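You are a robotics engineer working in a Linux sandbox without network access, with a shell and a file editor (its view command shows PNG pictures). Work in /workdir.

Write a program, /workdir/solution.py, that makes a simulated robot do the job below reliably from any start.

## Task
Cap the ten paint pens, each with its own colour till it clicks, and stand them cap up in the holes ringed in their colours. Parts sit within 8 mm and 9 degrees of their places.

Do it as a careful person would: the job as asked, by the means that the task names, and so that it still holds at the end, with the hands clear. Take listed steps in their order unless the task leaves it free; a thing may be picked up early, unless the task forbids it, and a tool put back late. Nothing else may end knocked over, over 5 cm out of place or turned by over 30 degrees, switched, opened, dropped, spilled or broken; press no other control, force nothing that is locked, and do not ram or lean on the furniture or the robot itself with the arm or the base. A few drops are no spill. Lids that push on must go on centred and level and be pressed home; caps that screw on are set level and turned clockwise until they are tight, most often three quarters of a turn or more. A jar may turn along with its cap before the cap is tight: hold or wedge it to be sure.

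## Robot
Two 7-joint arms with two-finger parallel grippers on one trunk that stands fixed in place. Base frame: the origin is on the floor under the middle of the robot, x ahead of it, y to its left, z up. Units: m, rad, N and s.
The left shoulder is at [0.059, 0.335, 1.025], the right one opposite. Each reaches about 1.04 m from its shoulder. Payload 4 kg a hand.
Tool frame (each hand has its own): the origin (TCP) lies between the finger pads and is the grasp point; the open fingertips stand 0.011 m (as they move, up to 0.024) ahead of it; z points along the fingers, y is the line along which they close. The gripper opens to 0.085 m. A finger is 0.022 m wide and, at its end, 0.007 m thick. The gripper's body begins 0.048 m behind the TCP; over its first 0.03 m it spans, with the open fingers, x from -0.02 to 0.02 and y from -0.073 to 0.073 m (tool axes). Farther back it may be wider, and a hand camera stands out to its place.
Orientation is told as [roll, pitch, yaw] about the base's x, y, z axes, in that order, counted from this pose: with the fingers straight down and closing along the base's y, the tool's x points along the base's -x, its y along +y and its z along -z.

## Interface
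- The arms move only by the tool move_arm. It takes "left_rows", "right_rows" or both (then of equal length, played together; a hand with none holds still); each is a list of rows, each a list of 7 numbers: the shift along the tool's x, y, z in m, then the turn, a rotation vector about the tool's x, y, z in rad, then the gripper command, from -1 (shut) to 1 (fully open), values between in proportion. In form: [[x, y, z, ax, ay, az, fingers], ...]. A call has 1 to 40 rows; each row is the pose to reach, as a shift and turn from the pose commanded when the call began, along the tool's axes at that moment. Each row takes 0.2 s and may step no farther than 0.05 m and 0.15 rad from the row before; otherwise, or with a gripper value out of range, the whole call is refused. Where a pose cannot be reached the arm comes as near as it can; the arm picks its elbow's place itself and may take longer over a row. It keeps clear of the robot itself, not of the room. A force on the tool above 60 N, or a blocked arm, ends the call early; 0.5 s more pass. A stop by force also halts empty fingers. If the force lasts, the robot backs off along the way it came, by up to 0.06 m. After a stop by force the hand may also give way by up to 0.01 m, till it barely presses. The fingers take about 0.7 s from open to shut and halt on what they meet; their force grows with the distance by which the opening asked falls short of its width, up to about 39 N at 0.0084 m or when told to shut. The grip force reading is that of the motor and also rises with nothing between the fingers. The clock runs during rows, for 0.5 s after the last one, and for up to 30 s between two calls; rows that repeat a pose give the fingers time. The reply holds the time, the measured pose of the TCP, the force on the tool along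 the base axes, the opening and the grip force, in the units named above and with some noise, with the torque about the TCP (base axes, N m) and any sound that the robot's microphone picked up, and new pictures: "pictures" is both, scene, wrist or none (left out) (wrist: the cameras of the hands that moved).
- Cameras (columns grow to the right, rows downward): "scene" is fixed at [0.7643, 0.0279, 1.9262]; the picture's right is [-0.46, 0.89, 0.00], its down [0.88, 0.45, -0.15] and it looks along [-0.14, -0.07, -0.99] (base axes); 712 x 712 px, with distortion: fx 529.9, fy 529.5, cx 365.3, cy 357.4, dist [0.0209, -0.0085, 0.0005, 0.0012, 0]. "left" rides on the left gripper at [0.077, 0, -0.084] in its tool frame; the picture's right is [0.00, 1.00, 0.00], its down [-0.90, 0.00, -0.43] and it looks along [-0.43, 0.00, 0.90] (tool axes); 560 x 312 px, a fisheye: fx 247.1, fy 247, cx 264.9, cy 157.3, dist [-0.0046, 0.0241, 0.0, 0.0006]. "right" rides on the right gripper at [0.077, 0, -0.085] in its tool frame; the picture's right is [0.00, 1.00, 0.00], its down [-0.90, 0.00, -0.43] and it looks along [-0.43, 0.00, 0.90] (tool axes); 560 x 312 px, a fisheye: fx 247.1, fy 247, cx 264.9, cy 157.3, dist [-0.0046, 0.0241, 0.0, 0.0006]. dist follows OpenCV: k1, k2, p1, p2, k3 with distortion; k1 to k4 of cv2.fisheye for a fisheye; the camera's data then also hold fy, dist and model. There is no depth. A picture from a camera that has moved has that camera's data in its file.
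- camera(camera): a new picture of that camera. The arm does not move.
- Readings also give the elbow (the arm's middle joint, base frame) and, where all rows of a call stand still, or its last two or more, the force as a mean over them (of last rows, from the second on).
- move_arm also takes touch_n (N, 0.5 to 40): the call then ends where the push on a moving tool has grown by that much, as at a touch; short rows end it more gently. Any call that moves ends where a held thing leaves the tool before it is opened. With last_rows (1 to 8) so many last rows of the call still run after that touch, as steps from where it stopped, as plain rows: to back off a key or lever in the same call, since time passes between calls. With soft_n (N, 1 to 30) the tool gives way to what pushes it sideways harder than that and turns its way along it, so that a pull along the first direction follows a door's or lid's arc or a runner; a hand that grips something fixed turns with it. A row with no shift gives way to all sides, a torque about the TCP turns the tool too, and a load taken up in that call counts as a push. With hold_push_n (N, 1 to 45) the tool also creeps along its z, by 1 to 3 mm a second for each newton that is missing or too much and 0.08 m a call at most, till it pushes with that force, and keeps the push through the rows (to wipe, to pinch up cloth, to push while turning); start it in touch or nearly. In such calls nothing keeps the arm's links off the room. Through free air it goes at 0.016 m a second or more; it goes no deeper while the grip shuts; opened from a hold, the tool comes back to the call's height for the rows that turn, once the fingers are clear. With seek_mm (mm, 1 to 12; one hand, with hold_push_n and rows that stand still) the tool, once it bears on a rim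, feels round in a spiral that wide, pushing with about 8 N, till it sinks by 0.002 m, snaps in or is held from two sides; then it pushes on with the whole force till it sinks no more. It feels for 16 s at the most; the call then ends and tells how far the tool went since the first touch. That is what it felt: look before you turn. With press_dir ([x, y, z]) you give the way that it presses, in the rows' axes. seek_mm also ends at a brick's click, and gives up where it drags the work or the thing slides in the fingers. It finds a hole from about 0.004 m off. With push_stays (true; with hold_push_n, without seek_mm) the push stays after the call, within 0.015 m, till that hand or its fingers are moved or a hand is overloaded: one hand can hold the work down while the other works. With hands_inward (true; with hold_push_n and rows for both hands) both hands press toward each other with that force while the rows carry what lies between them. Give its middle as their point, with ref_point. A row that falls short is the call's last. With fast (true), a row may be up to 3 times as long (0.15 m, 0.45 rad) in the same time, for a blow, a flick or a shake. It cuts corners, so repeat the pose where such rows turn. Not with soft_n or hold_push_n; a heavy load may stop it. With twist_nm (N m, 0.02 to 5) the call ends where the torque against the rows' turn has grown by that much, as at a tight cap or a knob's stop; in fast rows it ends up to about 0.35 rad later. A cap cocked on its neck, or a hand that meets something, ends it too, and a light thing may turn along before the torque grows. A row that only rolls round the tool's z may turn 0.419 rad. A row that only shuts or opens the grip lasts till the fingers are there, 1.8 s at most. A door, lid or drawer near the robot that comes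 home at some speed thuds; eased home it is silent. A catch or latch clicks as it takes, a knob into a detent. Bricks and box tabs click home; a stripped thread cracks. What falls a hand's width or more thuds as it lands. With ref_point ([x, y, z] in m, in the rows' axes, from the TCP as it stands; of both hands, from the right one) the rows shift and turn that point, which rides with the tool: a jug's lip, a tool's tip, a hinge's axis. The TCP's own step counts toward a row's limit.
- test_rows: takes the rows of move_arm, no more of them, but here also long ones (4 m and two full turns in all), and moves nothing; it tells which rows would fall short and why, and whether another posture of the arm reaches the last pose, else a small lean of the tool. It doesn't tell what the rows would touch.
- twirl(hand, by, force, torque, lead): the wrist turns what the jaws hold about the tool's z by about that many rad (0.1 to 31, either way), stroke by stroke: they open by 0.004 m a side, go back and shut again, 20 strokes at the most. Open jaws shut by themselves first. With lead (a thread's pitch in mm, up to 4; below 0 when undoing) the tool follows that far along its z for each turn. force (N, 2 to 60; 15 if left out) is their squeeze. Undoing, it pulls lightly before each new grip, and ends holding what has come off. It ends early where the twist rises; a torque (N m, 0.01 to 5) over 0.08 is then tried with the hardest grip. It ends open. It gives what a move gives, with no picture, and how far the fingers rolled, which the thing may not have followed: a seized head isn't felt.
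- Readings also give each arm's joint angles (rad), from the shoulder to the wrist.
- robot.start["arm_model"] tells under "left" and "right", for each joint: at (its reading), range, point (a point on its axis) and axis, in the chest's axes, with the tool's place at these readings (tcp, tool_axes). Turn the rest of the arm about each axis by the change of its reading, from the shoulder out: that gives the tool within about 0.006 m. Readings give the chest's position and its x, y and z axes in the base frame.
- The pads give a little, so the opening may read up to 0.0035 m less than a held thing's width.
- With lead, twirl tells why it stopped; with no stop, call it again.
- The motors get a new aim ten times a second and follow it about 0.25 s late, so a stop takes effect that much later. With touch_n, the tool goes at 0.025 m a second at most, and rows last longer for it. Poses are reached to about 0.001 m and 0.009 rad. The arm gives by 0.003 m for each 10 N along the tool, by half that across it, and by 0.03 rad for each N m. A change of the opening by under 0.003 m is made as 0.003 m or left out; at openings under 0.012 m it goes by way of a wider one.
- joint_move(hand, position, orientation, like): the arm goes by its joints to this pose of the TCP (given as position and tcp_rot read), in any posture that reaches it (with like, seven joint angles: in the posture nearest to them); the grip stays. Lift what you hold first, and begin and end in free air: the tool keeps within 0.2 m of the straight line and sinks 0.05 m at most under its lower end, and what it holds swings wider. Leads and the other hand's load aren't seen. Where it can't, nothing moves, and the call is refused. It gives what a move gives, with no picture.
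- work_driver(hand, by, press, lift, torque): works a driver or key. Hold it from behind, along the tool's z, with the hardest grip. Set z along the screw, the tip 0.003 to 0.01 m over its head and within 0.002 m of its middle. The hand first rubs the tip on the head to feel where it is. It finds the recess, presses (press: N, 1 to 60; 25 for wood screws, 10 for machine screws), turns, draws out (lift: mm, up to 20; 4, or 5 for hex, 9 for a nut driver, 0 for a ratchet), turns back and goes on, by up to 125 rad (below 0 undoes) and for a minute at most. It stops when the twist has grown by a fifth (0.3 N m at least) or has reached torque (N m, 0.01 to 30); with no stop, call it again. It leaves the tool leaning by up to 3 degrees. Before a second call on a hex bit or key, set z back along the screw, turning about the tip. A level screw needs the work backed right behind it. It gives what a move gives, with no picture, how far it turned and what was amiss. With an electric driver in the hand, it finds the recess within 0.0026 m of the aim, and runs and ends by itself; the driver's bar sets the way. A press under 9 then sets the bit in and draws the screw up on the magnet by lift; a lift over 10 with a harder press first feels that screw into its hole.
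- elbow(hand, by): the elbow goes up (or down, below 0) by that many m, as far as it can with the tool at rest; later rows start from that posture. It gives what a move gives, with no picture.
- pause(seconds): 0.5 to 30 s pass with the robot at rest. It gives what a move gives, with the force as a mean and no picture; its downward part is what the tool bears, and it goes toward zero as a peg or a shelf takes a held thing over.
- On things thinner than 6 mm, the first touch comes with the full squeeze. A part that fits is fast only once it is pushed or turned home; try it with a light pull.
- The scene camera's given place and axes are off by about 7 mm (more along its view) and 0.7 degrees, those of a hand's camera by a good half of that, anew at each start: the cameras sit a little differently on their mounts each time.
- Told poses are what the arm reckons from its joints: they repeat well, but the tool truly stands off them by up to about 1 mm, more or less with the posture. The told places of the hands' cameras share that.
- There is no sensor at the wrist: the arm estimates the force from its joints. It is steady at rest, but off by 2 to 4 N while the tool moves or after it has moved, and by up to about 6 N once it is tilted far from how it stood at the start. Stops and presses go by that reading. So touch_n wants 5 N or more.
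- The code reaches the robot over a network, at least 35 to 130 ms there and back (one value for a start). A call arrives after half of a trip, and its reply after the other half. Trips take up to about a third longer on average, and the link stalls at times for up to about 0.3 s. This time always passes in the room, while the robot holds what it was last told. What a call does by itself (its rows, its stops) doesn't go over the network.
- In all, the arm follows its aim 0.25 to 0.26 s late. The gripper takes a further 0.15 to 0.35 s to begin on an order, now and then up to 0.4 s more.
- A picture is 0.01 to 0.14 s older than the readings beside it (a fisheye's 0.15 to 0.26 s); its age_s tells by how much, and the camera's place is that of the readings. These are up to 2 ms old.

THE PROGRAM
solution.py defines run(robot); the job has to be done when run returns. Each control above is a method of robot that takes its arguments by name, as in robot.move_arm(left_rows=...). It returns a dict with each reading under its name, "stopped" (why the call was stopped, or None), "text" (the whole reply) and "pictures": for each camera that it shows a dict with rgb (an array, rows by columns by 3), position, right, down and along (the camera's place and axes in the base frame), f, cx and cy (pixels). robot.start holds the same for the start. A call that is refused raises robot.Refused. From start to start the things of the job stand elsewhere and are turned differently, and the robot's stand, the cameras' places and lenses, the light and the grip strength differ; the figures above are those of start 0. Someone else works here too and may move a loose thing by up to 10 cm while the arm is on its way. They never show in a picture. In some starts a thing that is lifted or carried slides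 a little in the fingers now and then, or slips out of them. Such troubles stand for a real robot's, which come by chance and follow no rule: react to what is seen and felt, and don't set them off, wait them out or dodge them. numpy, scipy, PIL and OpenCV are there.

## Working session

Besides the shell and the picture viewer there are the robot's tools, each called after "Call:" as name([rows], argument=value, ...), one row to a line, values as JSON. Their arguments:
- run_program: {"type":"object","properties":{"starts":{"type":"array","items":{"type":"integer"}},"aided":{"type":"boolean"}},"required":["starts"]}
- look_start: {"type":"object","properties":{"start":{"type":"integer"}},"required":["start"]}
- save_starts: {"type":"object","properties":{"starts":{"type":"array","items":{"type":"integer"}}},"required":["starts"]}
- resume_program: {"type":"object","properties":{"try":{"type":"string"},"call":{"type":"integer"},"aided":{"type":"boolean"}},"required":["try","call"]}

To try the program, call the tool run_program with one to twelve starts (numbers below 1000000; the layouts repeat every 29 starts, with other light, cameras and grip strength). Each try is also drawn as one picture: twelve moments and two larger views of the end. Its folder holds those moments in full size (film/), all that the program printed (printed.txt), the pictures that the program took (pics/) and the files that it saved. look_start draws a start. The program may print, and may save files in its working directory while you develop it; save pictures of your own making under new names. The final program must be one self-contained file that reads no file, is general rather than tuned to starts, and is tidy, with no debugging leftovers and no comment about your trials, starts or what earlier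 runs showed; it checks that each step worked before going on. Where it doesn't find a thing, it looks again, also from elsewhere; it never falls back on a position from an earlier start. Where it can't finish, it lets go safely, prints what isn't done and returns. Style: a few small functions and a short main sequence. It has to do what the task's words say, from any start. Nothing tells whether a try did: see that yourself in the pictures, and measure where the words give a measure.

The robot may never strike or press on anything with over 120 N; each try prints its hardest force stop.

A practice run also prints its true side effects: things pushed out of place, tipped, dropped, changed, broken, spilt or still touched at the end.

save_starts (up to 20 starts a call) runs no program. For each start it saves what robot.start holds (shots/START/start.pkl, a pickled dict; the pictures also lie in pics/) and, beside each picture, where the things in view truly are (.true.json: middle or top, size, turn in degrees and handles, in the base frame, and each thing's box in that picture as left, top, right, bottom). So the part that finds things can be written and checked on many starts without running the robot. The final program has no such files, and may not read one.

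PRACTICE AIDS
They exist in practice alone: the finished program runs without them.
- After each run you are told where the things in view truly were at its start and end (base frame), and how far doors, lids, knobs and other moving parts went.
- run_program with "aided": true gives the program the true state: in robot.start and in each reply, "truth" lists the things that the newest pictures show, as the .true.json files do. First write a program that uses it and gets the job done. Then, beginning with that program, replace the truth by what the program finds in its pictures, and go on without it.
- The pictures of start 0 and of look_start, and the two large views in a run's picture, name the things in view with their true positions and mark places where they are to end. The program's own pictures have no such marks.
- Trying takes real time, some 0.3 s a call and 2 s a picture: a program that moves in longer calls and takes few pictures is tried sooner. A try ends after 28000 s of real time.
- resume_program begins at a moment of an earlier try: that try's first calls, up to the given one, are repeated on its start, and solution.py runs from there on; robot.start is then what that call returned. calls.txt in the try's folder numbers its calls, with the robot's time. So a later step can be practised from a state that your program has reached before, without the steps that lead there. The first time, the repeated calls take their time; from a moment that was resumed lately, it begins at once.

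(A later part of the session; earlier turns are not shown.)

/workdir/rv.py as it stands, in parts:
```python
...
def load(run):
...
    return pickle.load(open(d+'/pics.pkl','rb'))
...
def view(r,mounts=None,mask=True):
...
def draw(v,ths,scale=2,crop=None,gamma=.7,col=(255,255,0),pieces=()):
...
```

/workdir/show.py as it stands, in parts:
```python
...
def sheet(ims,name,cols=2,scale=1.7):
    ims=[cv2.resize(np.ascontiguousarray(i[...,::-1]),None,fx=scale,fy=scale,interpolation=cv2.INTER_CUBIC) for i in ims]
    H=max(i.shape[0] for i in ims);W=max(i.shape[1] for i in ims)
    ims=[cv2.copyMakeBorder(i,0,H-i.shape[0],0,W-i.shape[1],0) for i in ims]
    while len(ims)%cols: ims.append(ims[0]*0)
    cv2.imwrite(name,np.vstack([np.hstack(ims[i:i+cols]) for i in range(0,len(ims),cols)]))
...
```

```bash
cd /workdir && cat src/e_plan.py
```

```text
# ---------------------------------------------------------------- planning

HOVER, APART, TIP = 0.07, 0.075, fingertip(0.016)


def hold_at(station, deep, lean):
    """A rod's pose in the tool frame: gripped at station along it, the fingertips deep past its axis.

    At lean 0 its x axis points to the camera's side, at 90 into the hand.
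    """
    return shift(z=TIP - deep) @ turn('y', lean) @ shift(x=-station)


def lean_of(hold):
    return np.degrees(np.arctan2(-hold[2, 0], hold[0, 0]))


def centred(hold):
    """The nearest pose that shut fingers allow."""
    return shift(x=hold[0, 3], z=hold[2, 3]) @ turn('y', lean_of(hold))


def tightness(gap):
    return over(-gap, -0.004, 0.0025) + over(-gap, 0, 0.001)


def plan_pick(hand, thing, table, station):
    """The grip on a lying or upright rod with the most room round the fingers: its cost, tool pose and opening."""
    middle, is_cap, upright = thing.pose[:3, 3], thing.kind == 'cap', abs(thing.pose[2, 0]) > 0.7
    balls = table.balls(but=[thing])
    distance = norm(balls[:, :3] - middle, axis=1)
    balls = balls[(distance < 0.075) | ((distance < 0.25) & (balls[:, 2] + balls[:, 3] > TABLE_Z + 0.035))]
    boxes, floor = hand_boxes(0.0205, CAP_R), table.floor(middle)
    tips = np.vstack(box_corners(boxes[:4]))
    if upright:
        base = place(middle) @ turn('y', -90)
        starts = [(base @ turn('x', roll), 90, 0, (0.003, 0.002, 15, 35)) for roll in (0, 90, 180, 270)]
        station, deep = 0.008, 0.008
    else:
        axis = thing.pose[:3, 0]
        base = place(middle) @ turn('z', np.degrees(np.arctan2(axis[1], axis[0]))) @ turn('y', -np.degrees(np.arcsin(axis[2])))
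        starts = [(base @ turn('x', 180), 0, flip, (0.01, 0.003, 15, 12)) for flip in (0, 180)]
        deep = 0.0055 if is_cap else 0.009
    plans = []
    for base, lean, flip, spread in starts:
        def tools(m):
            return base @ turn('x', m[:, 3]) @ inv(hold_at(station + m[:, 0], deep + m[:, 1], lean + m[:, 2])) @ turn('z', flip)

        def cost(m):
            poses = tools(m)
            return (tightness(clearance(poses, boxes, balls)) + tightness(apply(poses, tips)[..., 2].min(1) - floor + 0.002)
                    + over(-m[:, 1], 0, 0.005) + over(-deep - m[:, 1], 0.002, 0.001) + over(m[:, 1], 0, 0.003)
                    + (m[:, 0] / 0.014) ** 2 + over(np.abs(m[:, 0]), 0.018, 0.002)
                    + over(np.arccos(-poses[:, 2, 2].clip(-1, 1)), 0, 0.8)
                    + hand.strain(poses @ shift(z=-HOVER)) + over(hand.posture(poses)[0], 0.715, 0.003)
                    + 0.1 * norm(steps(inv(hand.pose) @ poses)[:, 3:], axis=1))

        best = maximise(lambda m: -cost(m), np.array(spread), 9, 140)[None]
        spare = clearance(tools(best), boxes, balls)[0] - 0.003
        plans.append((cost(best)[0], tools(best)[0], 0.0205 + np.clip(spare, 0, 0.006)))
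        plan_pick.last=plans[-1][0],best[0]+(0,deep,0,0),spare+.003
        plans[-1]+=(plan_pick.last,)
    best=min(plans, key=lambda plan: plan[0]); plan_pick.last=best[3]
    return best[:3]


def beside(holder_pose, pose):
    """A place for the second hand from which it can come straight in to pose."""
    return place(APART * (holder_pose[:3, 2] - pose[:3, 2])) @ pose


def hidden(points):
    """How far points in a hand's tool frame lie behind its fingers or outside its camera's picture."""
    x, y, z = np.moveaxis(points - CAMERA, -1, 0)
    up, side = x / z.clip(0.01), np.abs(y) / z.clip(0.01)
    return (over(-up, 0.55 + 0.3 * side.clip(max=0.7), 0.2) + over(up, 0.12, 0.1) + over(side, 1.3, 0.2)).mean(-1)


def plan_show(holder, second, grip):
    """Where the second hand waits beside its grip so that each camera sees the other's load, all in the pen's frame."""
    first = inv(holder.hold)
    along = np.linspace(-0.12, 0.06, 13)
    poses = beside(first, grip) @ shift(x=along)
    cost = (hidden(apply(inv(poses), np.linspace((-0.05, 0, 0), (0.07, 0, 0), 5))) + np.abs(along)
            + over(-clearance(poses, second.boxes(), holder.balls(first, loaded=True)), -0.035, 0.01))
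    if second.load:
        cost += 2 * hidden(apply(inv(first) @ poses @ second.hold, rod((-CAP_HALF, 0), (CAP_HALF, 0))))
    return cost.min(), poses[cost.argmin()]


def plan_meeting(holder, second, holds, centre):
    """Places holder's pen in the air for the second hand to have it in one of holds.

    Returns the pen's pose, and in its frame the second hand's waiting pose, its roll about the pen and the hold.
    """
    options = list(itertools.product(range(0, 360, 30), holds))
    grips = np.array([turn('x', roll) @ inv(hold) for roll, hold in options])
    first = inv(holder.hold)
    gaps = clearance(grips, second.boxes(), holder.balls(first))
    between = np.degrees(np.arccos((grips[:, :3, 1] @ first[:3, 1]).clip(-1, 1)))
    awkward = tightness(gaps - 0.003) + ((between - 90) / 40) ** 2
    heading, rise, spin = np.array(list(itertools.product(range(0, 360, 20), range(-45, 61, 15), range(0, 360, 20)))).T
    pens = place(centre) @ turn('z', heading) @ turn('y', -rise) @ turn('x', spin) @ shift(x=-0.02)

    def cost(hand, poses):
        lowest = apply(poses, np.vstack(box_corners(hand_boxes(0.03)[4:])))[..., 2].min(-1)
        return (hand.strain(poses) + over(poses[:, 2, 2], -0.6, 0.4) + over(hand.side * poses[:, 1, 2], -0.4, 0.3)
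                + over(-lowest, -0.96, 0.02))

    own = cost(holder, pens @ first) + (rise / 90) ** 2
    pens, own = pens[np.argsort(own)[:250]], np.sort(own)[:250]
    plans = []
    for k in np.argsort(awkward)[:24]:
        unseen, show = plan_show(holder, second, grips[k])
        total = own + awkward[k] + unseen + cost(second, pens @ grips[k]) + cost(second, pens @ show)
        plans.append((total.min(), pens[total.argmin()], show, *options[k]))
    plan_meeting.last=min(plan[0] for plan in plans)
    return min(plans, key=lambda plan: plan[0])[1:]


def plan_standing(hand, hold, table, colour):
    """The cost and tool pose of the easiest way to stand a pen that is held so."""
    yaw, short = np.array(list(itertools.product(range(0, 360, 10), (0, 0.007, 0.014)))).T
    poses = table.seat(colour) @ turn('x', yaw) @ shift(x=short) @ inv(hold)
    balls = np.vstack([table.stand.balls()] + [table.pens[other].balls() for other in table.stood])
    cost = (hand.strain(poses) + hand.strain(shift(z=0.145 - short) @ poses) + 60 * short
            + tightness(clearance(poses, hand_boxes(0.026), balls) - 0.002)
            + over(np.arccos(-poses[:, 2, 2].clip(-1, 1)), 0, 0.9) + over(poses[:, 2, 2], -0.5, 0.05))
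    return cost.min(), poses[cost.argmin()]


def plan_watch(watcher, hole, worker, pose):
    """A pose from which to see a pen go into its hole, clear of the hand at pose that brings it."""
    heading, tilt = np.array(list(itertools.product(range(20, 130, 10), (45, 55)))).T
    poses = aim(hole + (0, 0, 0.04), 0.21, -watcher.side * heading, tilt)
    gaps = clearance(poses, hand_boxes(0.03), np.vstack([worker.balls(shift(z=z) @ pose) for z in (0, 0.07, 0.145)]))
    sideways = np.abs(unit(poses[:, :2, 2]) @ pose[:2, 1])
    return poses[np.argmin(watcher.strain(poses) + over(-gaps, -0.07, 0.02) + over(-sideways, -1, 0.5))]


def plan_lift(hand, goal, table):
    """A hand's pose and its goal, both lifted just enough for it to pass over what stands on the table."""
    standing = np.array([table.pens[colour].pose[:2, 3] for colour in table.stood]).reshape(-1, 2)
    for height in (0, 0.88, 0.94, 1.0, SAFE_Z):
        start, end = hand.raised(hand.pose, height), hand.raised(goal, height)
        points = apply(np.vstack([start[None], hand.legs([start, end])[1]]), hand.balls(loaded=True)[:, :3]).reshape(-1, 3)
        near = (norm(points[:, None, :2] - standing, axis=2) < 0.06).any(1)
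        if (points[:, 2] > TABLE_Z + np.where(near, 0.175, 0.055)).all():
            break
    return start, end


def plan_routes(goals, table):
    """Routes for both hands that keep them off the table's things and off each other."""
    lifts = {hand: plan_lift(hand, goal, table) for hand, goal in goals.items()}
    plans = [{hand: [*lifts[hand], goal] for hand, goal in goals.items()}]
    for apart in (0.06, 0.12, 0.2):
        plans.append({})
        for hand, goal in goals.items():
            start, end = (hand.raised(pose, SAFE_Z) for pose in (hand.pose, goal))
            plans[-1][hand] = [start, *(shift(y=apart * hand.side) @ pose for pose in (start, end)), end, goal]
    return min(enumerate(plans), key=lambda plan: 2 * plan[0] + crowding(plan[1]))[1]


def plan_laying(hand, table):
    """The tool pose that sets the hand's load down on a free patch of cloth."""
    low, high = table.strip(-0.08)
    x, y = np.array(list(itertools.product(np.linspace(low[0], high[0], 8), np.linspace(low[1], high[1], 50)))).T
    lean, spots = lean_of(hand.hold), np.c_[x, y, np.full(len(x), TABLE_Z)]
    poses = aim(spots, 0, -20 * hand.side) @ turn('y', np.round(lean / 90) * 90 - lean) @ place(-hand.hold[:3, 3])
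    lowest = apply(poses @ hand.hold, np.vstack([points for _, points in hand.load.parts()]))[..., 2].min(1)
    poses = shift(z=TABLE_Z + 0.001 - lowest) @ poses
    balls = table.balls(but=[hand.load])
    room = (norm(spots[:, None, :2] - balls[:, :2], axis=2) - np.where(balls[:, 2] > TABLE_Z + 0.06, 0.06, 0)).min(1, initial=1)
    cost = (over(-room, -0.05 if hand.load.kind == 'cap' else -0.09, 0.005) + hand.strain(poses @ shift(z=-HOVER))
            + 5 * norm(spots - hand.pose[:3, 3], axis=1) + [100 * (table.floor(spot) > TABLE_Z) for spot in spots])
    return poses[cost.argmin()]
```

```bash
cd /workdir && cat src/f_job.py src/g_run.py
```

```text
# ---------------------------------------------------------------- the job

class Job:
    def __init__(self, robot):
        self.rig, self.headings = Rig(robot), itertools.cycle((0, -25, 15))
        self.table = Table(front_edge([View(robot.start['pictures'][hand.name], hand) for hand in self.rig.hands]))

    def loads(self):
        return [hand.load for hand in self.rig.hands if hand.load]

    def travel(self, goals):
        """Takes the hands to their goals; a hand with no goal waits at its side of the table."""
        goals = {hand: goals.get(hand, aim((self.table.edge + 0.15, 0.42 * hand.side, 1.0), 0, tilt=15)) for hand in self.rig.hands}
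        reply = self.rig.move(plan_routes(goals, self.table), settle=2)
        for hand, goal in goals.items():
            if reply['stopped'] or norm(steps(inv(hand.pose) @ goal) / np.repeat((0.008, 0.06), 3)) > 1:
                raise Setback(f'the {hand.name} hand did not get to its goal ({reply["stopped"]})')

    def table_views(self, *hands):
        pieces = [piece for load in self.loads() for piece in load.pieces()]
        return [view.without(pieces, 3) for view in self.rig.look(*hands)]

    def survey(self):
        """Pictures of the whole work area, each time from other places."""
        views, heading = [], next(self.headings)
        for x, y in ((0.02, 0.38), (0.12, 0.18), (0.23, 0.36)):
            poses = {hand: aim((self.table.edge + x, y * hand.side, TABLE_Z), 0.25, heading * hand.side, 20) for hand in self.rig.hands}
            self.travel({hand: hand.raised(pose, SAFE_Z if hand.load else 0) for hand, pose in poses.items()})
            views += self.table_views(*self.rig.hands)
        return views

    def prepare(self):
        """Calibrates both cameras on the stand's rings and finds everything."""
        stand = self.table.stand
        for _ in range(4):
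            overview = self.survey()
            self.table.find_stand(overview)
            if stand.pose is None:
                continue
            views = []
            for distance, tilt, twist in ((0.13, 38, -85), (0.19, 42, 0), (0.13, 38, 85)):
                self.travel({hand: aim(stand.pose[:3, 3], distance, -70 * hand.side, tilt, twist * hand.side) for hand in self.rig.hands})
                views += self.rig.look(*self.rig.hands)
            if solve_mounts(self.rig.hands, views + overview, stand):
                self.table.find_all(overview)
                return
        raise Setback('the stand was not seen well enough to calibrate the cameras')

    def locate(self, thing):
        """Looks again, from other places and farther round, while the thing is lost."""
        for attempt in range(4):
            if thing.pose is None:
                self.table.find_all(self.survey(), self.loads(), 0.06 * attempt)
        if thing.pose is None:
            raise Setback(f'{thing} is not to be seen')

    def sight_grip(self, hand, thing, station):
        """Hovers over a thing till a fresh picture confirms the planned grip."""
        hand.opening, seen = 0.036, False
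        for _ in range(4):
            cost, grip, opening = plan_pick(hand, thing, self.table, station)
            hover = grip @ shift(z=-HOVER)
            if seen and norm(steps(inv(hand.pose) @ hover) / np.repeat((0.045, 0.5), 3)) < 1:
                return grip, opening
            self.travel({hand: hover})
            self.table.refresh(thing, self.table_views(hand), self.loads())
            seen = True
        raise Setback(f'no steady view of {thing}')

    def pick(self, hand, thing, station=0.0):
        self.locate(thing)
        self.locate(self.table.stand)
        grip, hand.opening = self.sight_grip(hand, thing, station)
        self.rig.move({hand: [grip @ shift(z=-0.05), grip @ shift(z=-0.022)]}, settle=2)
        self.rig.move({hand: [grip]}, touch_n=8)
        if norm(hand.pose[:3, 3] - grip[:3, 3]) < 0.007:
            self.rig.fingers(hand, 0)
            if 0.011 < hand.width < 0.019:
                hand.load, hand.hold = thing, centred(inv(hand.pose) @ thing.pose)
                self.rig.move({hand: [shift(z=0.02) @ hand.pose, shift(z=0.02) @ hand.pose @ shift(z=-0.06)]}, settle=1)
                if hand.width > 2 * (CAP_R if thing.kind == 'cap' else PEN_R) - 0.0012:
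                    return
                self.put_down(hand)
                raise Setback(f'{thing} was held by the fingertips only and is laid in the open')
            self.rig.fingers(hand, 0.024)
        self.rig.move({hand: [hand.pose @ shift(z=-HOVER)]})
        raise self.table.lose(thing, 'was missed')

    def release(self, hand, opening, retreat):
        hand.load = None
        self.rig.fingers(hand, opening)
        self.rig.move({hand: [hand.pose @ shift(z=-retreat)]}, settle=1)

    def put_down(self, hand):
        pose = plan_laying(hand, self.table)
        self.travel({hand: shift(z=0.08) @ pose})
        self.rig.move({hand: [shift(z=0.015) @ pose]}, settle=2)
        self.rig.move({hand: [pose]}, touch_n=7)
        self.release(hand, 0.028, HOVER)

    def check_holds(self, views):
        """Measures how each load sits in its fingers; it may have slid or swivelled there."""
        for hand in self.rig.hands:
            if hand.load:
                parts, pads, best = hand.load.parts(), hand.pose @ shift(z=TIP - 0.01), (-1, None)
                for angle in (0, -10, 10, -22, 22, -36, 36):
                    if abs(angle) <= 10 or best[0] < 0.4:
                        guess = pads @ turn('y', angle) @ inv(pads) @ hand.load.pose
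                        pose, _ = fit(parts, guess, views, (0.005, 0.0003, 0.005, 0, 0.06, 0.003))
                        pose, match = fit(parts, pose, views, (0.001, 0.0005, 0.001, 0, 0.02, 0.005))
                        best = max(best, (match - 0.004 * abs(angle), pose), key=lambda pair: pair[0])
                hand.load.match = best[0]
                hand.hold = centred(inv(hand.pose) @ best[1])
                hand.load.pose = hand.pose @ hand.hold

    def meet(self, holder, second, holds):
        """Brings the hands together and measures their loads; returns second's roll about the pen and its hold."""
        pen, show, roll, hold = plan_meeting(holder, second, holds, (np.clip(self.table.edge + 0.16, 0.6, 0.7), 0, 1.03))
        self.travel({holder: pen @ inv(holder.hold), second: pen @ show})
        self.check_holds(self.rig.look(holder, second))
        return roll, hold

    def line_up(self, holder, second, pose):
        """Brings the second hand from beside the meeting place to pose."""
        self.rig.move({second: [beside(holder.pose, pose), pose]}, settle=1)

    def hand_over(self, giver, holds):
        pen, taker = giver.load, self.rig.other(giver)
        taker.opening = 0.032
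        roll, hold = self.meet(giver, taker, holds)
        grip = pen.pose @ turn('x', roll) @ inv(hold)
        self.line_up(giver, taker, grip @ shift(z=-0.04))
        self.rig.move({taker: [grip]}, settle=1)
        self.rig.fingers(taker, 0)
        if not 0.012 < taker.width < 0.018:
            self.rig.fingers(taker, 0.032)
            self.rig.move({taker: [taker.pose @ shift(z=-HOVER)]})
            raise Setback(f'the {taker.name} hand missed {pen}')
        taker.load, taker.hold = pen, centred(inv(taker.pose) @ pen.pose)
        self.release(giver, 0.032, HOVER)

    def press_cap(self, pen_hand, cap_hand):
        pen, cap = pen_hand.load, cap_hand.load
        roll, _ = self.meet(pen_hand, cap_hand, [cap_hand.hold @ shift(x=-CAP_SEAT)])
        home, outward = pen.pose @ turn('x', roll) @ shift(x=CAP_SEAT) @ inv(cap_hand.hold), pen.pose[:3, 0]
        self.line_up(pen_hand, cap_hand, place(0.045 * outward) @ home)
        heard = self.rig.move({cap_hand: [place(0.003 * outward) @ home]}, touch_n=9).get('heard')
        short = (inv(pen.pose) @ cap.pose)[0, 3] - CAP_SEAT
        for push in (0.028, 0.040, 0.052):
            if short < 0.024 and heard != 'snap':
                depths = [*np.arange(0.006, push, 0.006), push, push, push / 2, 0.002]
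                heard = self.rig.move({cap_hand: [place(-depth * outward) @ cap_hand.pose for depth in depths]}).get('heard')
        if heard != 'snap':
            self.rig.move({cap_hand: [place(0.06 * outward) @ home]})
            if short > 0.024:
                cap_hand.hold = centred(cap_hand.hold @ turn('y', 180))
            raise Setback(f'{cap} did not click; it touched {short * 1000:.0f} mm short')
        pen.kind = 'capped pen'
        del self.table.caps[pen.colour]
        self.release(cap_hand, 0.032, HOVER)

    def stand_pen(self, hand):
        pen, watcher, table = hand.load, self.rig.other(hand), self.table
        self.locate(table.stand)
        for _ in range(3):
            grip = plan_standing(hand, hand.hold, table, pen.colour)[1]
            seat = table.seat(pen.colour)
            self.travel({hand: shift(z=seat[2, 3] + 0.145 - (grip @ hand.hold)[2, 3]) @ grip,
                         watcher: plan_watch(watcher, seat[:3, 3] - (0, 0, PEN_HALF - HOLE_DEPTH), hand, grip)})
            self.check_holds(views := self.rig.look(watcher, hand))
            table.recheck(table.stand, [view.without(pen.pieces(), 2) for view in views])
            if norm(table.seat(pen.colour)[:2, 3] - pen.pose[:2, 3]) < 0.02:
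                break
        grip = plan_standing(hand, hand.hold, table, pen.colour)[1]
        short = (grip @ hand.hold)[2, 3] - table.seat(pen.colour)[2, 3]
        above = shift(z=HOLE_DEPTH + 0.012 - short) @ grip
        self.rig.move({hand: [shift(z=0.145 - short) @ grip, above]}, settle=2)
        self.rig.move({hand: [shift(z=-0.006) @ grip]}, touch_n=7)
        if pen.pose[2, 3] - table.seat(pen.colour)[2, 3] > HOLE_DEPTH - 0.012:
            self.rig.move({hand: [shift(z=0.13) @ hand.pose]})
            raise Setback(f'{pen} missed its hole')
        self.release(hand, 0.026, 0.06)
        table.stood.append(pen.colour)
        pen.pose = table.seat(pen.colour)
        pen.match = fit(pen.parts(), pen.pose, self.rig.look(watcher, hand), (0.002, 0.002, 0.002, 0, 0.03, 0.03))[1]

    def easiest(self, thing, station=0.0):
        """The cost of picking a thing up with the better hand, and that hand."""
        return min(((plan_pick(hand, thing, self.table, station)[0], hand) for hand in self.rig.hands), key=lambda plan: plan[0])

    def fetch_pen(self, hand, pen):
        other = self.rig.other(hand)
        if self.rig.holder(pen) is None:
            self.locate(pen)
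            if plan_pick(hand, pen, self.table, -0.012)[0] < plan_pick(other, pen, self.table, -0.033)[0] + 2:
                self.pick(hand, pen, -0.012)
            else:
                if other.load:
                    self.put_down(other)
                self.pick(other, pen, -0.033)
        if other.load is pen:
            self.hand_over(other, [hold_at(station, 0.009, lean) for station in (0.004, -0.045) for lean in (0, 180)])

    def check_mouth(self, hand):
        """Sees whether the end of the held cap that faces the camera is the dark mouth or the closed end."""
        cap, view = hand.load, self.rig.look(hand)[0]
        pose, _ = fit(cap.parts(), cap.pose, [view], (0.002, 0.0005, 0.002, 0, 0.03, 0.005))
        end = np.sign((inv(pose) @ view.pose[:, 3])[0]) * CAP_HALF
        middle, rim = view.sample(view.rgb, apply(pose, rod((end, 0.003), (end, 0.0075))).reshape(2, -1, 3)).mean((1, 2))
        cap.dark = middle / rim, middle / np.mean(PAINTS[cap.colour])
        if abs(hand.hold[2, 0]) < 0.7 and (middle < 0.85 * rim) == (end > 0):
            hand.hold = centred(hand.hold @ turn('y', 180))
            cap.pose = hand.pose @ hand.hold

    def cap_pen(self, pen, cap):
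        self.locate(cap)
        cap_hand = self.rig.holder(cap) or self.easiest(cap)[1]
        pen_hand = self.rig.other(cap_hand)
        self.fetch_pen(pen_hand, pen)
        if cap_hand.load is None:
            self.pick(cap_hand, cap)
            self.check_mouth(cap_hand)
        self.press_cap(pen_hand, cap_hand)

    def regrip(self, pen):
        """Passes a capped pen between the hands till one has it by the cap in a way that can stand it."""
        tops = [hold_at(0.057, 0.009, 90 - tilt) for tilt in (0, 15, 25, 35, 45, 55)]
        for _ in range(3):
            holder = self.rig.holder(pen)
            if plan_standing(holder, holder.hold, self.table, pen.colour)[0] < 8:
                return holder
            costs = {hand: [plan_standing(hand, hold, self.table, pen.colour)[0] for hold in tops] for hand in self.rig.hands}
            taker = self.rig.other(holder)
            if min(costs[taker]) < max(5, min(costs[holder])):
                self.hand_over(holder, [tops[np.argmin(costs[taker])]])
            else:
                self.hand_over(holder, [hold_at(station, 0.009, lean) for station in (0.018, 0.004, -0.045) for lean in (0, 180)])
        raise Setback(f'found no grip to stand {pen}')

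    def finish_pen(self, colour):
        """Takes one pen from whatever state it is in to its hole."""
        pen = self.table.pens[colour]
        for hand in self.rig.hands:
            if hand.load and hand.load.colour != colour:
                self.put_down(hand)
        if pen.kind == 'pen':
            self.cap_pen(pen, self.table.caps[colour])
        elif self.rig.holder(pen) is None:
            self.locate(pen)
            self.pick(self.easiest(pen, -0.012)[1], pen, -0.012)
        self.stand_pen(self.regrip(pen))

    def difficulty(self, colour):
        """Low where the cap is easy to take, or where standing pens would later be in the way."""
        things = [thing for thing in (self.table.pens[colour], self.table.caps.get(colour)) if thing]
        if any(thing.pose is None for thing in [*things, self.table.stand]):
            return np.inf
        holes = apply(self.table.stand.pose, np.array(list(HOLES.values())))
        room = min(norm(holes[:, :2] - thing.pose[:2, 3], axis=1).min() for thing in things)
        return self.easiest(things[-1])[0] + 40 * min(room, 0.15)

    def let_go(self):
        """Lays down whatever is held and parks the hands."""
        for hand in self.rig.hands:
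            if hand.load:
                self.put_down(hand)
        self.travel({})


def attempt(step, *arguments, tries=1):
    """Tries a step till it works; tells whether it did."""
    for _ in range(tries):
        try:
            step(*arguments)
            return True
        except Setback as setback:
            print('Setback:', setback)
    return False


def run(robot):
    job, rounds = Job(robot), dict.fromkeys(PAINTS, 0)
    if attempt(job.prepare, tries=2):
        while todo := [colour for colour in PAINTS if colour not in job.table.stood and rounds[colour] < 2]:
            colour = min(todo, key=lambda colour: (rounds[colour], job.difficulty(colour)))
            rounds[colour] += 1
            if not attempt(job.finish_pen, colour, tries=5):
                attempt(job.let_go, tries=3)
    attempt(job.let_go, tries=3)
    undone = [colour for colour in PAINTS if colour not in job.table.stood]
    print('Not done: ' + ', '.join(undone) if undone else 'All ten pens are capped and stand in their holes.')
```

```bash
cd /workdir && cat dbg.py; cat mk.sh; cat rv.py; cat lg.sh ctx.sh; cat edit.py; ls; ls runs | tail -30; du -sh runs cache; df -h . | tail -1
```

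```text
# ======== practice instrumentation
import pickle, time, traceback, functools
np.set_printoptions(suppress=True, precision=1, linewidth=200)
_LOG = open('log.txt', 'w'); _T0 = time.time(); _S = dict(t=0, calls=0, pics=0, truth={}, job=None); _PICS = []
def say(*a): print('%5.0f %6.1f c%d p%d' % (time.time() - _T0, _S['t'], _S['calls'], _S['pics']), *a, file=_LOG, flush=True)
def P(p): return None if p is None else np.r_[p[:3, 3] * 1e3, np.degrees(np.arctan2(p[1, 0], p[0, 0])), np.degrees(np.arcsin(p[2, 0].clip(-1,1)))]
def H(h): return np.r_[h[0, 3] * 1e3, h[2, 3] * 1e3, np.degrees(np.arctan2(-h[2, 0], h[0, 0]))]
def TR(thing):
    n = 'pen stand' if thing.kind == 'stand' else thing.colour + (' pen cap' if thing.kind == 'cap' else ' paint pen'); t = _S['truth'].get(n)
    if not t or thing.pose is None: return None
    return thing.pose[:3, 3] * 1e3 - np.array(t['centre']) * 1e3 - ([0, 0, 21] if thing.kind == 'stand' else 0)
def TH(h):
    t = _S['fresh'].get(h.load.colour + (' pen cap' if h.load.kind == 'cap' else ' paint pen'))
    if not t: return None
    q = inv(h.pose) @ np.r_[t['centre'], 1]; a = np.radians(t['yaw'] + 90); e = np.radians(t['tilt'])
    return np.r_[q[[0, 2]] * 1e3, q[1] * 1e3], t['tilt'], round(np.degrees(np.arccos(h.load.pose[2, 0])))
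class Spy:
    def __init__(s, robot): s.robot = robot; s.start = robot.start; s.Refused = robot.Refused
    def move_arm(s, **k):
        r = s.robot.move_arm(**k); _S['fresh'] = {}; _S['t'] = r['time']; _S['calls'] += 1
        hs = [h for h in ('left', 'right') if h + '_rows' in k]
        say('   mv', len(k[hs[0] + '_rows']), {a: b for a, b in k.items() if 'rows' not in a} or '', r['stopped'] or '', r.get('heard') or '',
            *['%s%s p%s w%.1f F%s q%s' % (h[0], '*' * (h in hs), np.array(r[h + '_position']) * 1e3, r[h + '_grip_width'] * 1e3, np.array(r[h + '_contact_force']), np.array(r[h + '_joint angles'])[2:]) for h in ('left', 'right') if h in hs or 'touch_n' in k])
        return r
    def camera(s, camera):
        r = s.robot.camera(camera=camera); _S['calls'] += 1; _S['pics'] += 1; j = _S['job']
        _S['truth'].update({t['name']: t for t in r.get('truth', [])})
        _S['fresh'].update({t['name']: t for t in r.get('truth', [])})
        p = dict(r['pictures'][camera]); p['rgb'] = cv2.imencode('.png', p['rgb'])[1]
        _PICS.append(dict(cam=camera, pic=p, truth=r.get('truth'), tag=_S.get('tag'), stood=list(j.table.stood),
            hands=[dict(pose=h.pose, width=h.width, mount=h.mount, gain=h.gain, hold=h.hold, load=h.load and (h.load.kind, h.load.colour)) for h in j.rig.hands],
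            things=[(t.kind, t.colour, t.pose) for t in j.table.things()]))
        return r
def _wrap(cls, name, after=None, before=None):
    f = getattr(cls, name)
    def g(s, *a, **k):
        old = _S.get('tag')
        if cls is Job: _S['tag'] = name if name not in ('check_holds',) else old
        b = before(s, *a, **k) if before else None
        try: r = f(s, *a, **k)
        except Setback as e:
            if not hasattr(e, 'said'): say('SETBACK', e); e.said = 1
            raise
        finally: _S['tag'] = old
        if after: after(s, r, b, *a, **k)
        return r
    setattr(cls, name, g)
_init = Job.__init__
def _jinit(s, robot): _init(s, Spy(robot)); _S['job'] = s
Job.__init__ = _jinit
_wrap(Table, 'find', lambda s, r, b, t, *a: say('  find', t.colour, t.kind, P(t.pose), 'match %.2f' % t.match, 'err', TR(t)))
_wrap(Table, 'recheck', lambda s, r, b, t, *a: say('  recheck', t.colour, t.kind, P(t.pose), 'match %.2f' % t.match, 'err', TR(t), 'moved %.1f' % (1e3 * norm(b[:3, 3] - t.pose[:3, 3]))), lambda s, t, v: t.pose)
_wrap(Table, 'lose', None, lambda s, t, r: say('  lose', t.colour, t.kind, P(t.pose), 'match %.2f' % t.match, 'err', TR(t)))
_wrap(Job, 'prepare', lambda s, *a: say('mounts', solve_mounts.last[0].x * 1e3, 'rms %.2f' % solve_mounts.last[0].fun[:-18].std(), [len(x[1]) for x in solve_mounts.last[1]]))
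_wrap(Job, 'sight_grip', lambda s, r, b, h, t, st: say('  grip', h.name, t.colour, t.kind, 'cost %.1f' % plan_pick.last[0], plan_pick.last[1] * [1e3, 1e3, 1, 1], 'gap %.1f' % (plan_pick.last[2] * 1e3), 'open %.1f' % (r[1] * 1e3)))
_wrap(Job, 'check_holds', lambda s, r, b, v: [say('  hold', h.name, h.load.kind, b[h], '->', H(h.hold), 'match %.2f' % h.load.match, 'true', TH(h)) for h in s.rig.hands if h.load], lambda s, v: {h: H(h.hold) for h in s.rig.hands if h.load})
_wrap(Job, 'meet', lambda s, r, *a: say('  meet cost %.1f roll' % plan_meeting.last, r[0], H(r[1]), 'pen', P(a[1].load.pose)))
_wrap(Job, 'check_mouth', lambda s, r, b, h: say('  mouth dark %.2f %.2f' % h.load.dark, H(h.hold)))
for _n in ('survey', 'put_down', 'pick', 'hand_over', 'press_cap', 'stand_pen', 'finish_pen'):
    _wrap(Job, _n, None, functools.partial(lambda n, s, *a: say(n.upper(), *[getattr(x, 'name', None) or getattr(x, 'kind', None) or (x if isinstance(x, str) else '') for x in a]), _n))
_mv = Rig.move
def _move(s, goals, *a, **k):
    if len(goals) > 1:
        c = crowding(goals); n = len(next(iter(goals.values())))
        if c > 1 or n > 3: say('  ROUTE', n, 'crowding %.1f' % c)
    return _mv(s, goals, *a, **k)
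Rig.move = _move
_wrap(Job, 'stand_pen', lambda s, r, b, h: say('  stood match %.2f' % s.table.pens[s.table.stood[-1]].match, TR(s.table.pens[s.table.stood[-1]])))
_STATES = {}
_wrap(Job, 'finish_pen', None, lambda s, c: _STATES.__setitem__(_S['calls'], pickle.dumps((c, s.table.edge, s.table.stood, [(t.kind, t.colour, t.pose) for t in [s.table.stand, *s.table.trays, *s.table.pens.values(), *s.table.caps.values()]], [{**h.__dict__, 'load': h.load and (h.load.kind, h.load.colour)} for h in s.rig.hands]))))
_run = run
def run(robot):
    try: (globals().get('probe') or _run)(robot)
    except Exception: say(traceback.format_exc()); print(traceback.format_exc()[-300:])
    finally: say('END'); pickle.dump(_PICS, open('pics.pkl', 'wb')); pickle.dump(_STATES, open('states.pkl', 'wb'))
cd /workdir; cat src/*.py > sol.py; cat sol.py dbg.py $1 > solution.py; python3 -c "import solution"
"""replay helpers for pics.pkl"""
import sys,pickle,cv2,numpy as np,types,glob
sys.path.insert(0,'/workdir')
import sol as S
from show import sheet
np.set_printoptions(suppress=True,precision=1,linewidth=200)
def load(run):
    d=f'/workdir/runs/{run}' if not run.startswith('/') else run
    return pickle.load(open(d+'/pics.pkl','rb'))
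def rgb(r): return cv2.imdecode(r['pic']['rgb'],1)
def hands(r,mounts=None):
    hs=[]
    for i,(n,h) in enumerate(zip(('left','right'),r['hands'])):
        o=S.Hand.__new__(S.Hand); o.__dict__.update(h); o.name=n; o.side=1-2*i; o.shoulder=np.array([.059,.335*o.side,1.025]); o.last_joint=0; o.opening=0
        if mounts is not None: o.mount=mounts[i]
        if o.load: o.load=S.Thing(*o.load,o.pose@o.hold)
        hs.append(o)
    return hs
def view(r,mounts=None,mask=True):
    hs=hands(r,mounts); return S.View(dict(r['pic'],rgb=rgb(r)),hs[r['cam']=='right'],[p for h in hs for p in h.pieces()] if mask else [])
def things(r): return [S.Thing(*t) for t in r['things']]
def draw(v,ths,scale=2,crop=None,gamma=.7,col=(255,255,0),pieces=()):
    im=(255*(v.picture['rgb']/255.)**gamma).astype(np.uint8); im=cv2.resize(im,None,fx=scale,fy=scale,interpolation=cv2.INTER_CUBIC)
    for q in [S.apply(t.pose,p) for t in ths if t.pose is not None for _,p in t.parts()]+list(pieces):
        if S.apply(np.linalg.inv(v.pose),q)[:,2].min()>.005:
            e=v.pixels(S.outline(q,v.pose[:3,3],.002)[0])
            for u in (e+.5)*scale-.5:
                if 0<=u[0]<im.shape[1]-1 and 0<=u[1]<im.shape[0]-1: im[int(round(u[1])),int(round(u[0]))]=col
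    if crop is not None:
        c,w,h=crop; c=v.pixels(np.array([c]))[0] if len(c)==3 else c
        im=cv2.getRectSubPix(im,(w*scale,h*scale),(float(c[0]*scale),float(c[1]*scale)))
    return im
if __name__=='__main__':
    L=load(sys.argv[1]); ims=[]
    for i in sys.argv[2:]:
        r=L[int(i)-1]; ims.append(draw(view(r,mask=False),things(r)))
    sheet(ims,'v/a.png',2,.85)
# usage: lg.sh run  -> condensed log after prepare
sed -n '/mounts/,$p' /workdir/runs/$1/log.txt | grep -v "   mv" | sed 's/array//; s/  */ /g' | cut -c1-170
# usage: ctx.sh run pattern before [max]
grep -m${4:-9} -B$3 "SETBACK.*$2" /workdir/runs/$1/log.txt | sed 's/q\[[^]]*\]//g; s/stopped in row.*tool got/TOUCH/; s/array//; s/  */ /g' | cut -c1-190
def sub(f,a,b,n=1):
    f='/workdir/src/'+f if '/' not in f else f
    s=open(f).read(); assert s.count(a)>=1,(f,a); open(f,'w').write(s.replace(a,b) if n==0 else s.replace(a,b,n))
def between(f,start,end,new):
    f='/workdir/src/'+f if '/' not in f else f
    s=open(f).read(); a=s.index(start); b=s.index(end,a+1) if end else len(s); open(f,'w').write(s[:a]+new+s[b:])
base.py
c1.py
c2.py
c3.py
cache
cols.pkl
cols2.pkl
ctx.sh
dbg.py
e1.py
e2.py
e3.py
edit.py
ev_hand.py
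exp.py
exp2.py
joints.pkl
kin.py
lg.sh
log.txt
mk.sh
mkcache.py
mock.py
model.py
outl.py
pics
pics.pkl
probe1.py
runs
rv.py
shots
show.py
sol.py
solution.py
src
src_v1
start0
states.pkl
t1.py
t2.py
t25.py
t3.py
t30.py
t31.py
t32.py
t33.py
t34.py
t35.py
t36.py
t37.py
t38.py
t39.py
t4.py
t40.py
t41.py
t42.py
t43.py
t44.py
t45.py
tk.py
tv1.py
tv2.py
tv3.py
tv4.py
util.py
v
variants.py
vis0.py
003_start27
004_start0
005_start0
006_start0
007_start0
008_start11
008_start13
008_start15
008_start19
008_start20
008_start24
008_start25
008_start26
008_start27
008_start4
009_start0
009_start13
009_start25
010_start0
010_start11
010_start13
010_start25
011_start1
011_start11
011_start2
011_start25
011_start3
011_start5
011_start6
011_start7
1.3G	runs
1.1G	cache
/dev/vda        252G  3.9G   78G   5% /
```

```bash
cd /workdir && cat mock.py; cat mkcache.py variants.py ev_hand.py outl.py
```

```text
"""Offline stand-in for the robot: only for catching coding errors."""
import sys,os,importlib.util,numpy as np,cv2,util,pickle
from numpy.linalg import inv,norm
sys.path.insert(0,'/workdir'); import solution as S
from solution import place,shift,turn,apply,Thing,Rotation
class Mock:
    class Refused(Exception): pass
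    def __init__(s,n,events=None):
        s.start=st=util.load(n); T=util.truth(n); s.t=0; s.calls=0; s.events=events or {}; s.r=np.random.default_rng(n)
        s.h={h:S.Hand(h,st) for h in('left','right')}; s.cam={}
        for k,h in s.h.items():
            p=st['pictures'][k]; c=place(p['position']); c[:3,:3]=np.c_[p['right'],p['down'],p['along']]; s.cam[k]=inv(h.pose)@c
        s.tab=tb=S.Table(0.5); t=T['pen stand']; tb.stand.pose=place([*t['centre'][:2],.802])@turn('z',t['yaw'])
        for tr,c,sg in zip(tb.trays,('red','blue'),(1,-1)):
            t=T[c+' paint pen']; tr.pose=place([*t['centre'][:2],.76])@turn('z',t['yaw']+90)@shift(.002,.04*sg)
        for k,c in enumerate(S.PAINTS):
            t=T[c+' paint pen']; tb.pens[c].pose=place(t['centre'])@turn('z',t['yaw']+90)
            t=T.get(c+' pen cap')
            if t: tb.caps[c].pose=place(t['centre'])@turn('z',t['yaw']-90)@turn('y',t['tilt']-90)
            else:
                sg=1 if c in('blue','pink','black') else -1
                tb.caps[c].pose=tb.trays[sg<0].pose@shift((k-7)*.05,sg*.21,.008)@turn('z',s.r.uniform(0,360))
    def rods(s): return [*s.tab.pens.values(),*s.tab.caps.values()]
    def move_arm(s,touch_n=None,**k):
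        out={'stopped':None}; s.calls+=1
        for n,h in s.h.items():
            if n+'_rows' not in k: continue
            R=np.array(k[n+'_rows']); assert 1<=len(R)<=40; ps=np.concatenate([np.eye(4)[None],place(R[:,:3],R[:,3:6])]); d=S.steps(inv(ps[:-1])@ps[1:])
            assert norm(d[:,:3],axis=1).max()<=.05 and norm(d[:,3:],axis=1).max()<=.15 and abs(R[:,6]).max()<=1,d
            o=h.pose; want=(R[-1,6]+1)*.0425
            if want>.016: 
                if h.load and not s.h['left' if n=='right' else 'right'].load is h.load: s.rest(h.load)
                h.load=None
            for p in ps[1:]:
                h.pose=o@p; r=h.posture(h.pose); h.last_joint+=(r[2]-h.last_joint+np.pi)%(2*np.pi)-np.pi
                if abs(h.last_joint)>3.3 or r[0]>.735: S.say('MOCK range',n,r,h.last_joint)
                if h.load: h.load.pose=h.pose@h.hold
                oth=s.h['left' if n=='right' else 'right']
                if h.load and h.load.kind=='cap' and oth.load and oth.load.kind=='pen':
                    e=inv(oth.load.pose)@h.load.pose
                    if norm(e[1:3,3])<.008 and 0<e[0,3]<.084:
                        if e[0,0]<0 or norm(e[1:3,3])>.003: out['stopped']='touch'; break
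                        if e[0,3]<.052: out['heard']='snap'; pen=oth.load; pen.kind='capped pen'; del s.tab.caps[pen.colour]; h.load=pen; h.hold=inv(h.pose)@pen.pose; break
            if want<.01 and not h.load:
                for t in s.rods():
                    b=apply(inv(h.pose),t.balls()[:,:3])
                    if ((abs(b[:,0])<.012)&(abs(b[:,1])<h.width/2)&(b[:,2]<.028)&(b[:,2]>-.014)).any(): h.load=t; h.hold=S.centred(inv(h.pose)@t.pose); t.pose=h.pose@h.hold; break
            h.width=(.0168 if h.load.kind=='cap' else .0148) if h.load else want
        s.t+=.5+.2*len(R)
        if s.calls in s.events: s.events[s.calls](s)
        for n,h in s.h.items():
            out.update({n+'_position':h.pose[:3,3],n+'_tcp_rot':Rotation.from_matrix((h.pose@turn('y',180))[:3,:3]).as_euler('xyz'),n+'_grip_width':h.width,n+'_joint angles':[0]*6+[h.last_joint],n+'_contact_force':[0,0,0]})
        return {**out,'time':s.t}
    def rest(s,t):
        if t.kind=='capped pen' and norm((s.tab.seat(t.colour)-t.pose)[:2,3])<.004: t.pose=s.tab.seat(t.colour); S.say('MOCK stood',t.colour); return
        p=t.pose[:3,3].copy(); S.say('MOCK rest',t.colour,t.kind,p*1e3); p[2]=s.tab.floor(p)+.008; t.pose=place(p)@turn('z',np.degrees(np.arctan2(t.pose[1,0],t.pose[0,0])))
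    def camera(s,camera):
        h=s.h[camera]; c=h.pose@s.cam[camera]; p=dict(s.start['pictures'][camera],position=c[:3,3],right=c[:3,0],down=c[:3,1],along=c[:3,2])
        v=S.View.__new__(S.View); v.picture=p; v.told=c; v.hand=h
        im=np.zeros((312*2,560*2,3),np.uint8); im[:]=S.GROUNDS['cloth']; L={**S.PAINTS,**S.GROUNDS}; tb=s.tab
        D=[(9,L['wood'],t.pieces()[0]) for t in tb.trays]+[(8,L['wood'],tb.stand.pieces()[0])]+[(7,L[l[0]],apply(tb.stand.pose,q)) for l,q in tb.stand.parts()]
        for t in s.rods():
            for (l,_),q in zip(t.parts(),t.pieces()): D.append((norm(q.mean(0)-c[:3,3]),L[l[0]],q))
            if t.kind=='cap' and (inv(t.pose)@c[:,3])[0]<-.02: D.append((D[-1][0]-1e-6,np.multiply(L[t.colour],.3),apply(t.pose,S.rod((-.02,.0066)))))
        for g in s.h.values(): D+=[(norm(q.mean(0)-c[:3,3]),(35,33,30),q.mean(0)+(q-q.mean(0))*.9) for q in g.pieces()]
        for _,col,q in sorted(D,key=lambda d:-d[0]):
            if apply(inv(c),q)[:,2].min()>.005:
                e=S.outline(q,c[:3,3],.001)[0]; cv2.fillPoly(im,[np.round((v.pixels(e)*2+.5)*8).astype(np.int32)],tuple(map(float,col)),cv2.LINE_8,3)
        p['rgb']=((cv2.resize(im,(560,312),interpolation=cv2.INTER_AREA)+s.r.normal(0,2,(312,560,3)))/h.gain).clip(0,255).astype(np.uint8)
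        tr=[dict(name=t.colour+(' pen cap' if t.kind=='cap' else ' paint pen'),centre=t.pose[:3,3].copy(),yaw=0,tilt=0) for t in s.rods()]
        return {'pictures':{camera:p},'truth':tr}
if __name__=='__main__': S.run(Mock(int(sys.argv[1])))
"""cache of in-hand view pairs"""
from rv import *
import os
os.makedirs('cache',exist_ok=True)
def groups(L):
    i=0
    while i<len(L)-1:
        a,b=L[i],L[i+1]
        if a['tag'] in('meet','stand_pen') and b['tag']==a['tag'] and a['cam']!=b['cam'] and np.allclose(a['hands'][0]['pose'],b['hands'][0]['pose']): yield i; i+=2
        else: i+=1
for run in sys.argv[1:]:
    L=load(run); out=[]
    for i in groups(L):
        hs=hands(L[i]); cols={h.load.colour for h in hs if h.load} or set(L[i]['stood'][-1:])
        vs=[view(L[i]),view(L[i+1])]
        for v in vs:
            v.shares={k:v.shares[k].astype(np.float16) for k in cols|{'white'}}; v.rgb=v.rgb.astype(np.float16); v.picture={k:x for k,x in v.picture.items() if k!='rgb'}; v.depth=v.depth.astype(np.float16)
        out.append(dict(run=run,i=i,tag=L[i]['tag'],hs=hs,vs=vs,T={t['name']:t for r in L[i:i+2] for t in r['truth'] or []},things=L[i]['things'],stood=L[i]['stood']))
    pickle.dump(out,open(f'cache/{run}.hand','wb')); print(run,len(out))
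from sol import *
def base(hand,views,pieces):
    parts, pads, best = hand.load.parts(), hand.pose @ shift(z=TIP - 0.01), (-1, None)
    for angle in (0, -10, 10, -22, 22, -36, 36):
        if abs(angle) <= 10 or best[0] < 0.4:
            guess = pads @ turn('y', angle) @ inv(pads) @ hand.load.pose
            pose, _ = fit(parts, guess, views, (0.005, 0.0003, 0.005, 0, 0.06, 0.003))
            pose, match = fit(parts, pose, views, (0.001, 0.0005, 0.001, 0, 0.02, 0.005))
            best = max(best, (match - 0.004 * abs(angle), pose), key=lambda pair: pair[0])
    return centred(inv(hand.pose) @ best[1]),best[0]
from rv import *
from numpy.linalg import inv,norm
import glob,time,importlib,multiprocessing as mp
from dataclasses import replace
cv2.setNumThreads(1)
def true_hold(h,T):
    t=T.get(h.load.colour+(' pen cap' if h.load.kind=='cap' else ' paint pen'))
    if not t: return None
    q=inv(h.pose)@np.r_[t['centre'],1]; l0=S.lean_of(h.hold); ls=l0+np.arange(-30,30,.25)
    ax=(h.pose@S.turn('y',ls))[:,:3,0]; tilt=np.degrees(np.arccos(ax[:,2])); c=((tilt-t['tilt'])/.5)**2+((ls-l0)/3)**2
    if h.load.kind=='cap': c=np.minimum(c,((180-tilt-t['tilt'])/.5)**2+((ls-l0)/3)**2)
    k=T.get(h.load.colour+' pen cap')
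    if h.load.kind=='capped pen' and k: c+=(norm(np.array(t['centre'])+.0507*ax-k['centre'],axis=1)/.0005)**2
    return S.shift(q[0],0,q[2])@S.turn('y',ls[c.argmin()])
def work(a):
    f,name=a; import variants; fn=getattr(variants,name); out=[]; r=np.random.default_rng(1)
    for g in pickle.load(open(f,'rb')):
        for v in g['vs']: v.shares={k:x.astype(np.float32) for k,x in v.shares.items()}; v.rgb=v.rgb.astype(np.float32); v.depth=v.depth.astype(np.float32)
        for h in g['hs']:
            if not h.load: continue
            th=true_hold(h,g['T'])
            if th is None: continue
            for case,(d,ang) in enumerate(((.0012,1),(.008,8),(.004,22))):
                ph=r.uniform(0,6.28); pads=S.shift(z=.013); prior=S.shift(d*np.cos(ph),0,d*np.sin(ph))@pads@S.turn('y',ang*r.choice([-1,1]))@inv(pads)@th
                h.hold=prior; h.load.pose=h.pose@prior; t0=time.time()
                hold,m=fn(h,g['vs'],[p for x in g['hs'] for p in x.pieces()])
                axial=abs(th[2,0])>.5 and h.load.kind=='capped pen' and g['tag']=='stand_pen'
                e=(inv(th)@hold@np.array([{'cap':-.02,'pen':.045}.get(h.load.kind,-.064 if g['tag']=='stand_pen' else .057),0,0,1]))[:3]-np.array([{'cap':-.02,'pen':.045}.get(h.load.kind,-.064 if g['tag']=='stand_pen' else .057),0,0])
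                out.append((g['run'],g['i']+2,g['tag'][:5]+' '+h.load.kind[:6],h.load.colour,case,e[2]*1e3,e[0]*1e3,m,time.time()-t0))
    return out
if __name__=='__main__':
    fs=sorted(glob.glob('cache/*.hand'))
    for name in sys.argv[1:]:
        with mp.Pool(2) as p: R=sum(p.map(work,[(f,name) for f in fs],1),[])
        pickle.dump(R,open(f'cache/{name}.res','wb')); print('==',name,'t %.2f'%np.mean([x[-1] for x in R]))
        for k in sorted({x[2] for x in R}):
            s=''
            for c in range(3):
                A=np.array([x[5:8] for x in R if x[2]==k and x[4]==c]); a=np.abs(A[:,0]); s+='| bias %4.1f p50 %.1f p90 %4.1f >4:%2d ax90 %.1f '%(np.median(A[:,0]),np.median(a),np.percentile(a,90),(a>4).sum(),np.percentile(abs(A[:,1]),90))
            print('%-13s n%3d'%(k,len(A)),s)
import pickle,sys,numpy as np
R=pickle.load(open(f'cache/{sys.argv[1]}.res','rb'))
for i in range(0,len(R),3):
    x=R[i:i+3]
    if max(abs(a[5]) for a in x[:int(sys.argv[2])])>3.2: print(x[0][0][4:],*x[0][1:4],' '.join('(%.1f %.1f m%.2f)'%a[5:8] for a in x))
for c in sorted({x[3] for x in R}): print(c,np.percentile([x[7] for x in R if x[3]==c and x[4]==0 and 'meet cap'!=x[2]],[0,50]).round(2),end=' ')
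```

```bash
cd /workdir && cat show.py; python3 - <<'E'
from rv import *
L=load('011_start1')
print([(i+1,r['tag']) for i,r in enumerate(L[:16])])
m=[h['mount'] for h in L[-1]['hands']]
ims=[draw(view(r,m,mask=False),[],scale=2) for r in L[:6]]
sheet(ims,'v/a.png',2,.85)
E
```

```text
import sys,pickle,cv2,numpy as np
def sheet(ims,name,cols=2,scale=1.7):
    ims=[cv2.resize(np.ascontiguousarray(i[...,::-1]),None,fx=scale,fy=scale,interpolation=cv2.INTER_CUBIC) for i in ims]
    H=max(i.shape[0] for i in ims);W=max(i.shape[1] for i in ims)
    ims=[cv2.copyMakeBorder(i,0,H-i.shape[0],0,W-i.shape[1],0) for i in ims]
    while len(ims)%cols: ims.append(ims[0]*0)
    cv2.imwrite(name,np.vstack([np.hstack(ims[i:i+cols]) for i in range(0,len(ims),cols)]))
if __name__=='__main__':
    L=pickle.load(open(sys.argv[1]+'/log.pkl','rb'))
    sheet([L[int(i)][2]['pictures'][L[int(i)][1]]['rgb'] for i in sys.argv[3:]],sys.argv[2])
[(1, 'survey'), (2, 'survey'), (3, 'survey'), (4, 'survey'), (5, 'survey'), (6, 'survey'), (7, 'prepare'), (8, 'prepare'), (9, 'prepare'), (10, 'prepare'), (11, 'prepare'), (12, 'prepare'), (13, 'sight_grip'), (14, 'sight_grip'), (15, 'check_mouth'), (16, 'meet')]
```

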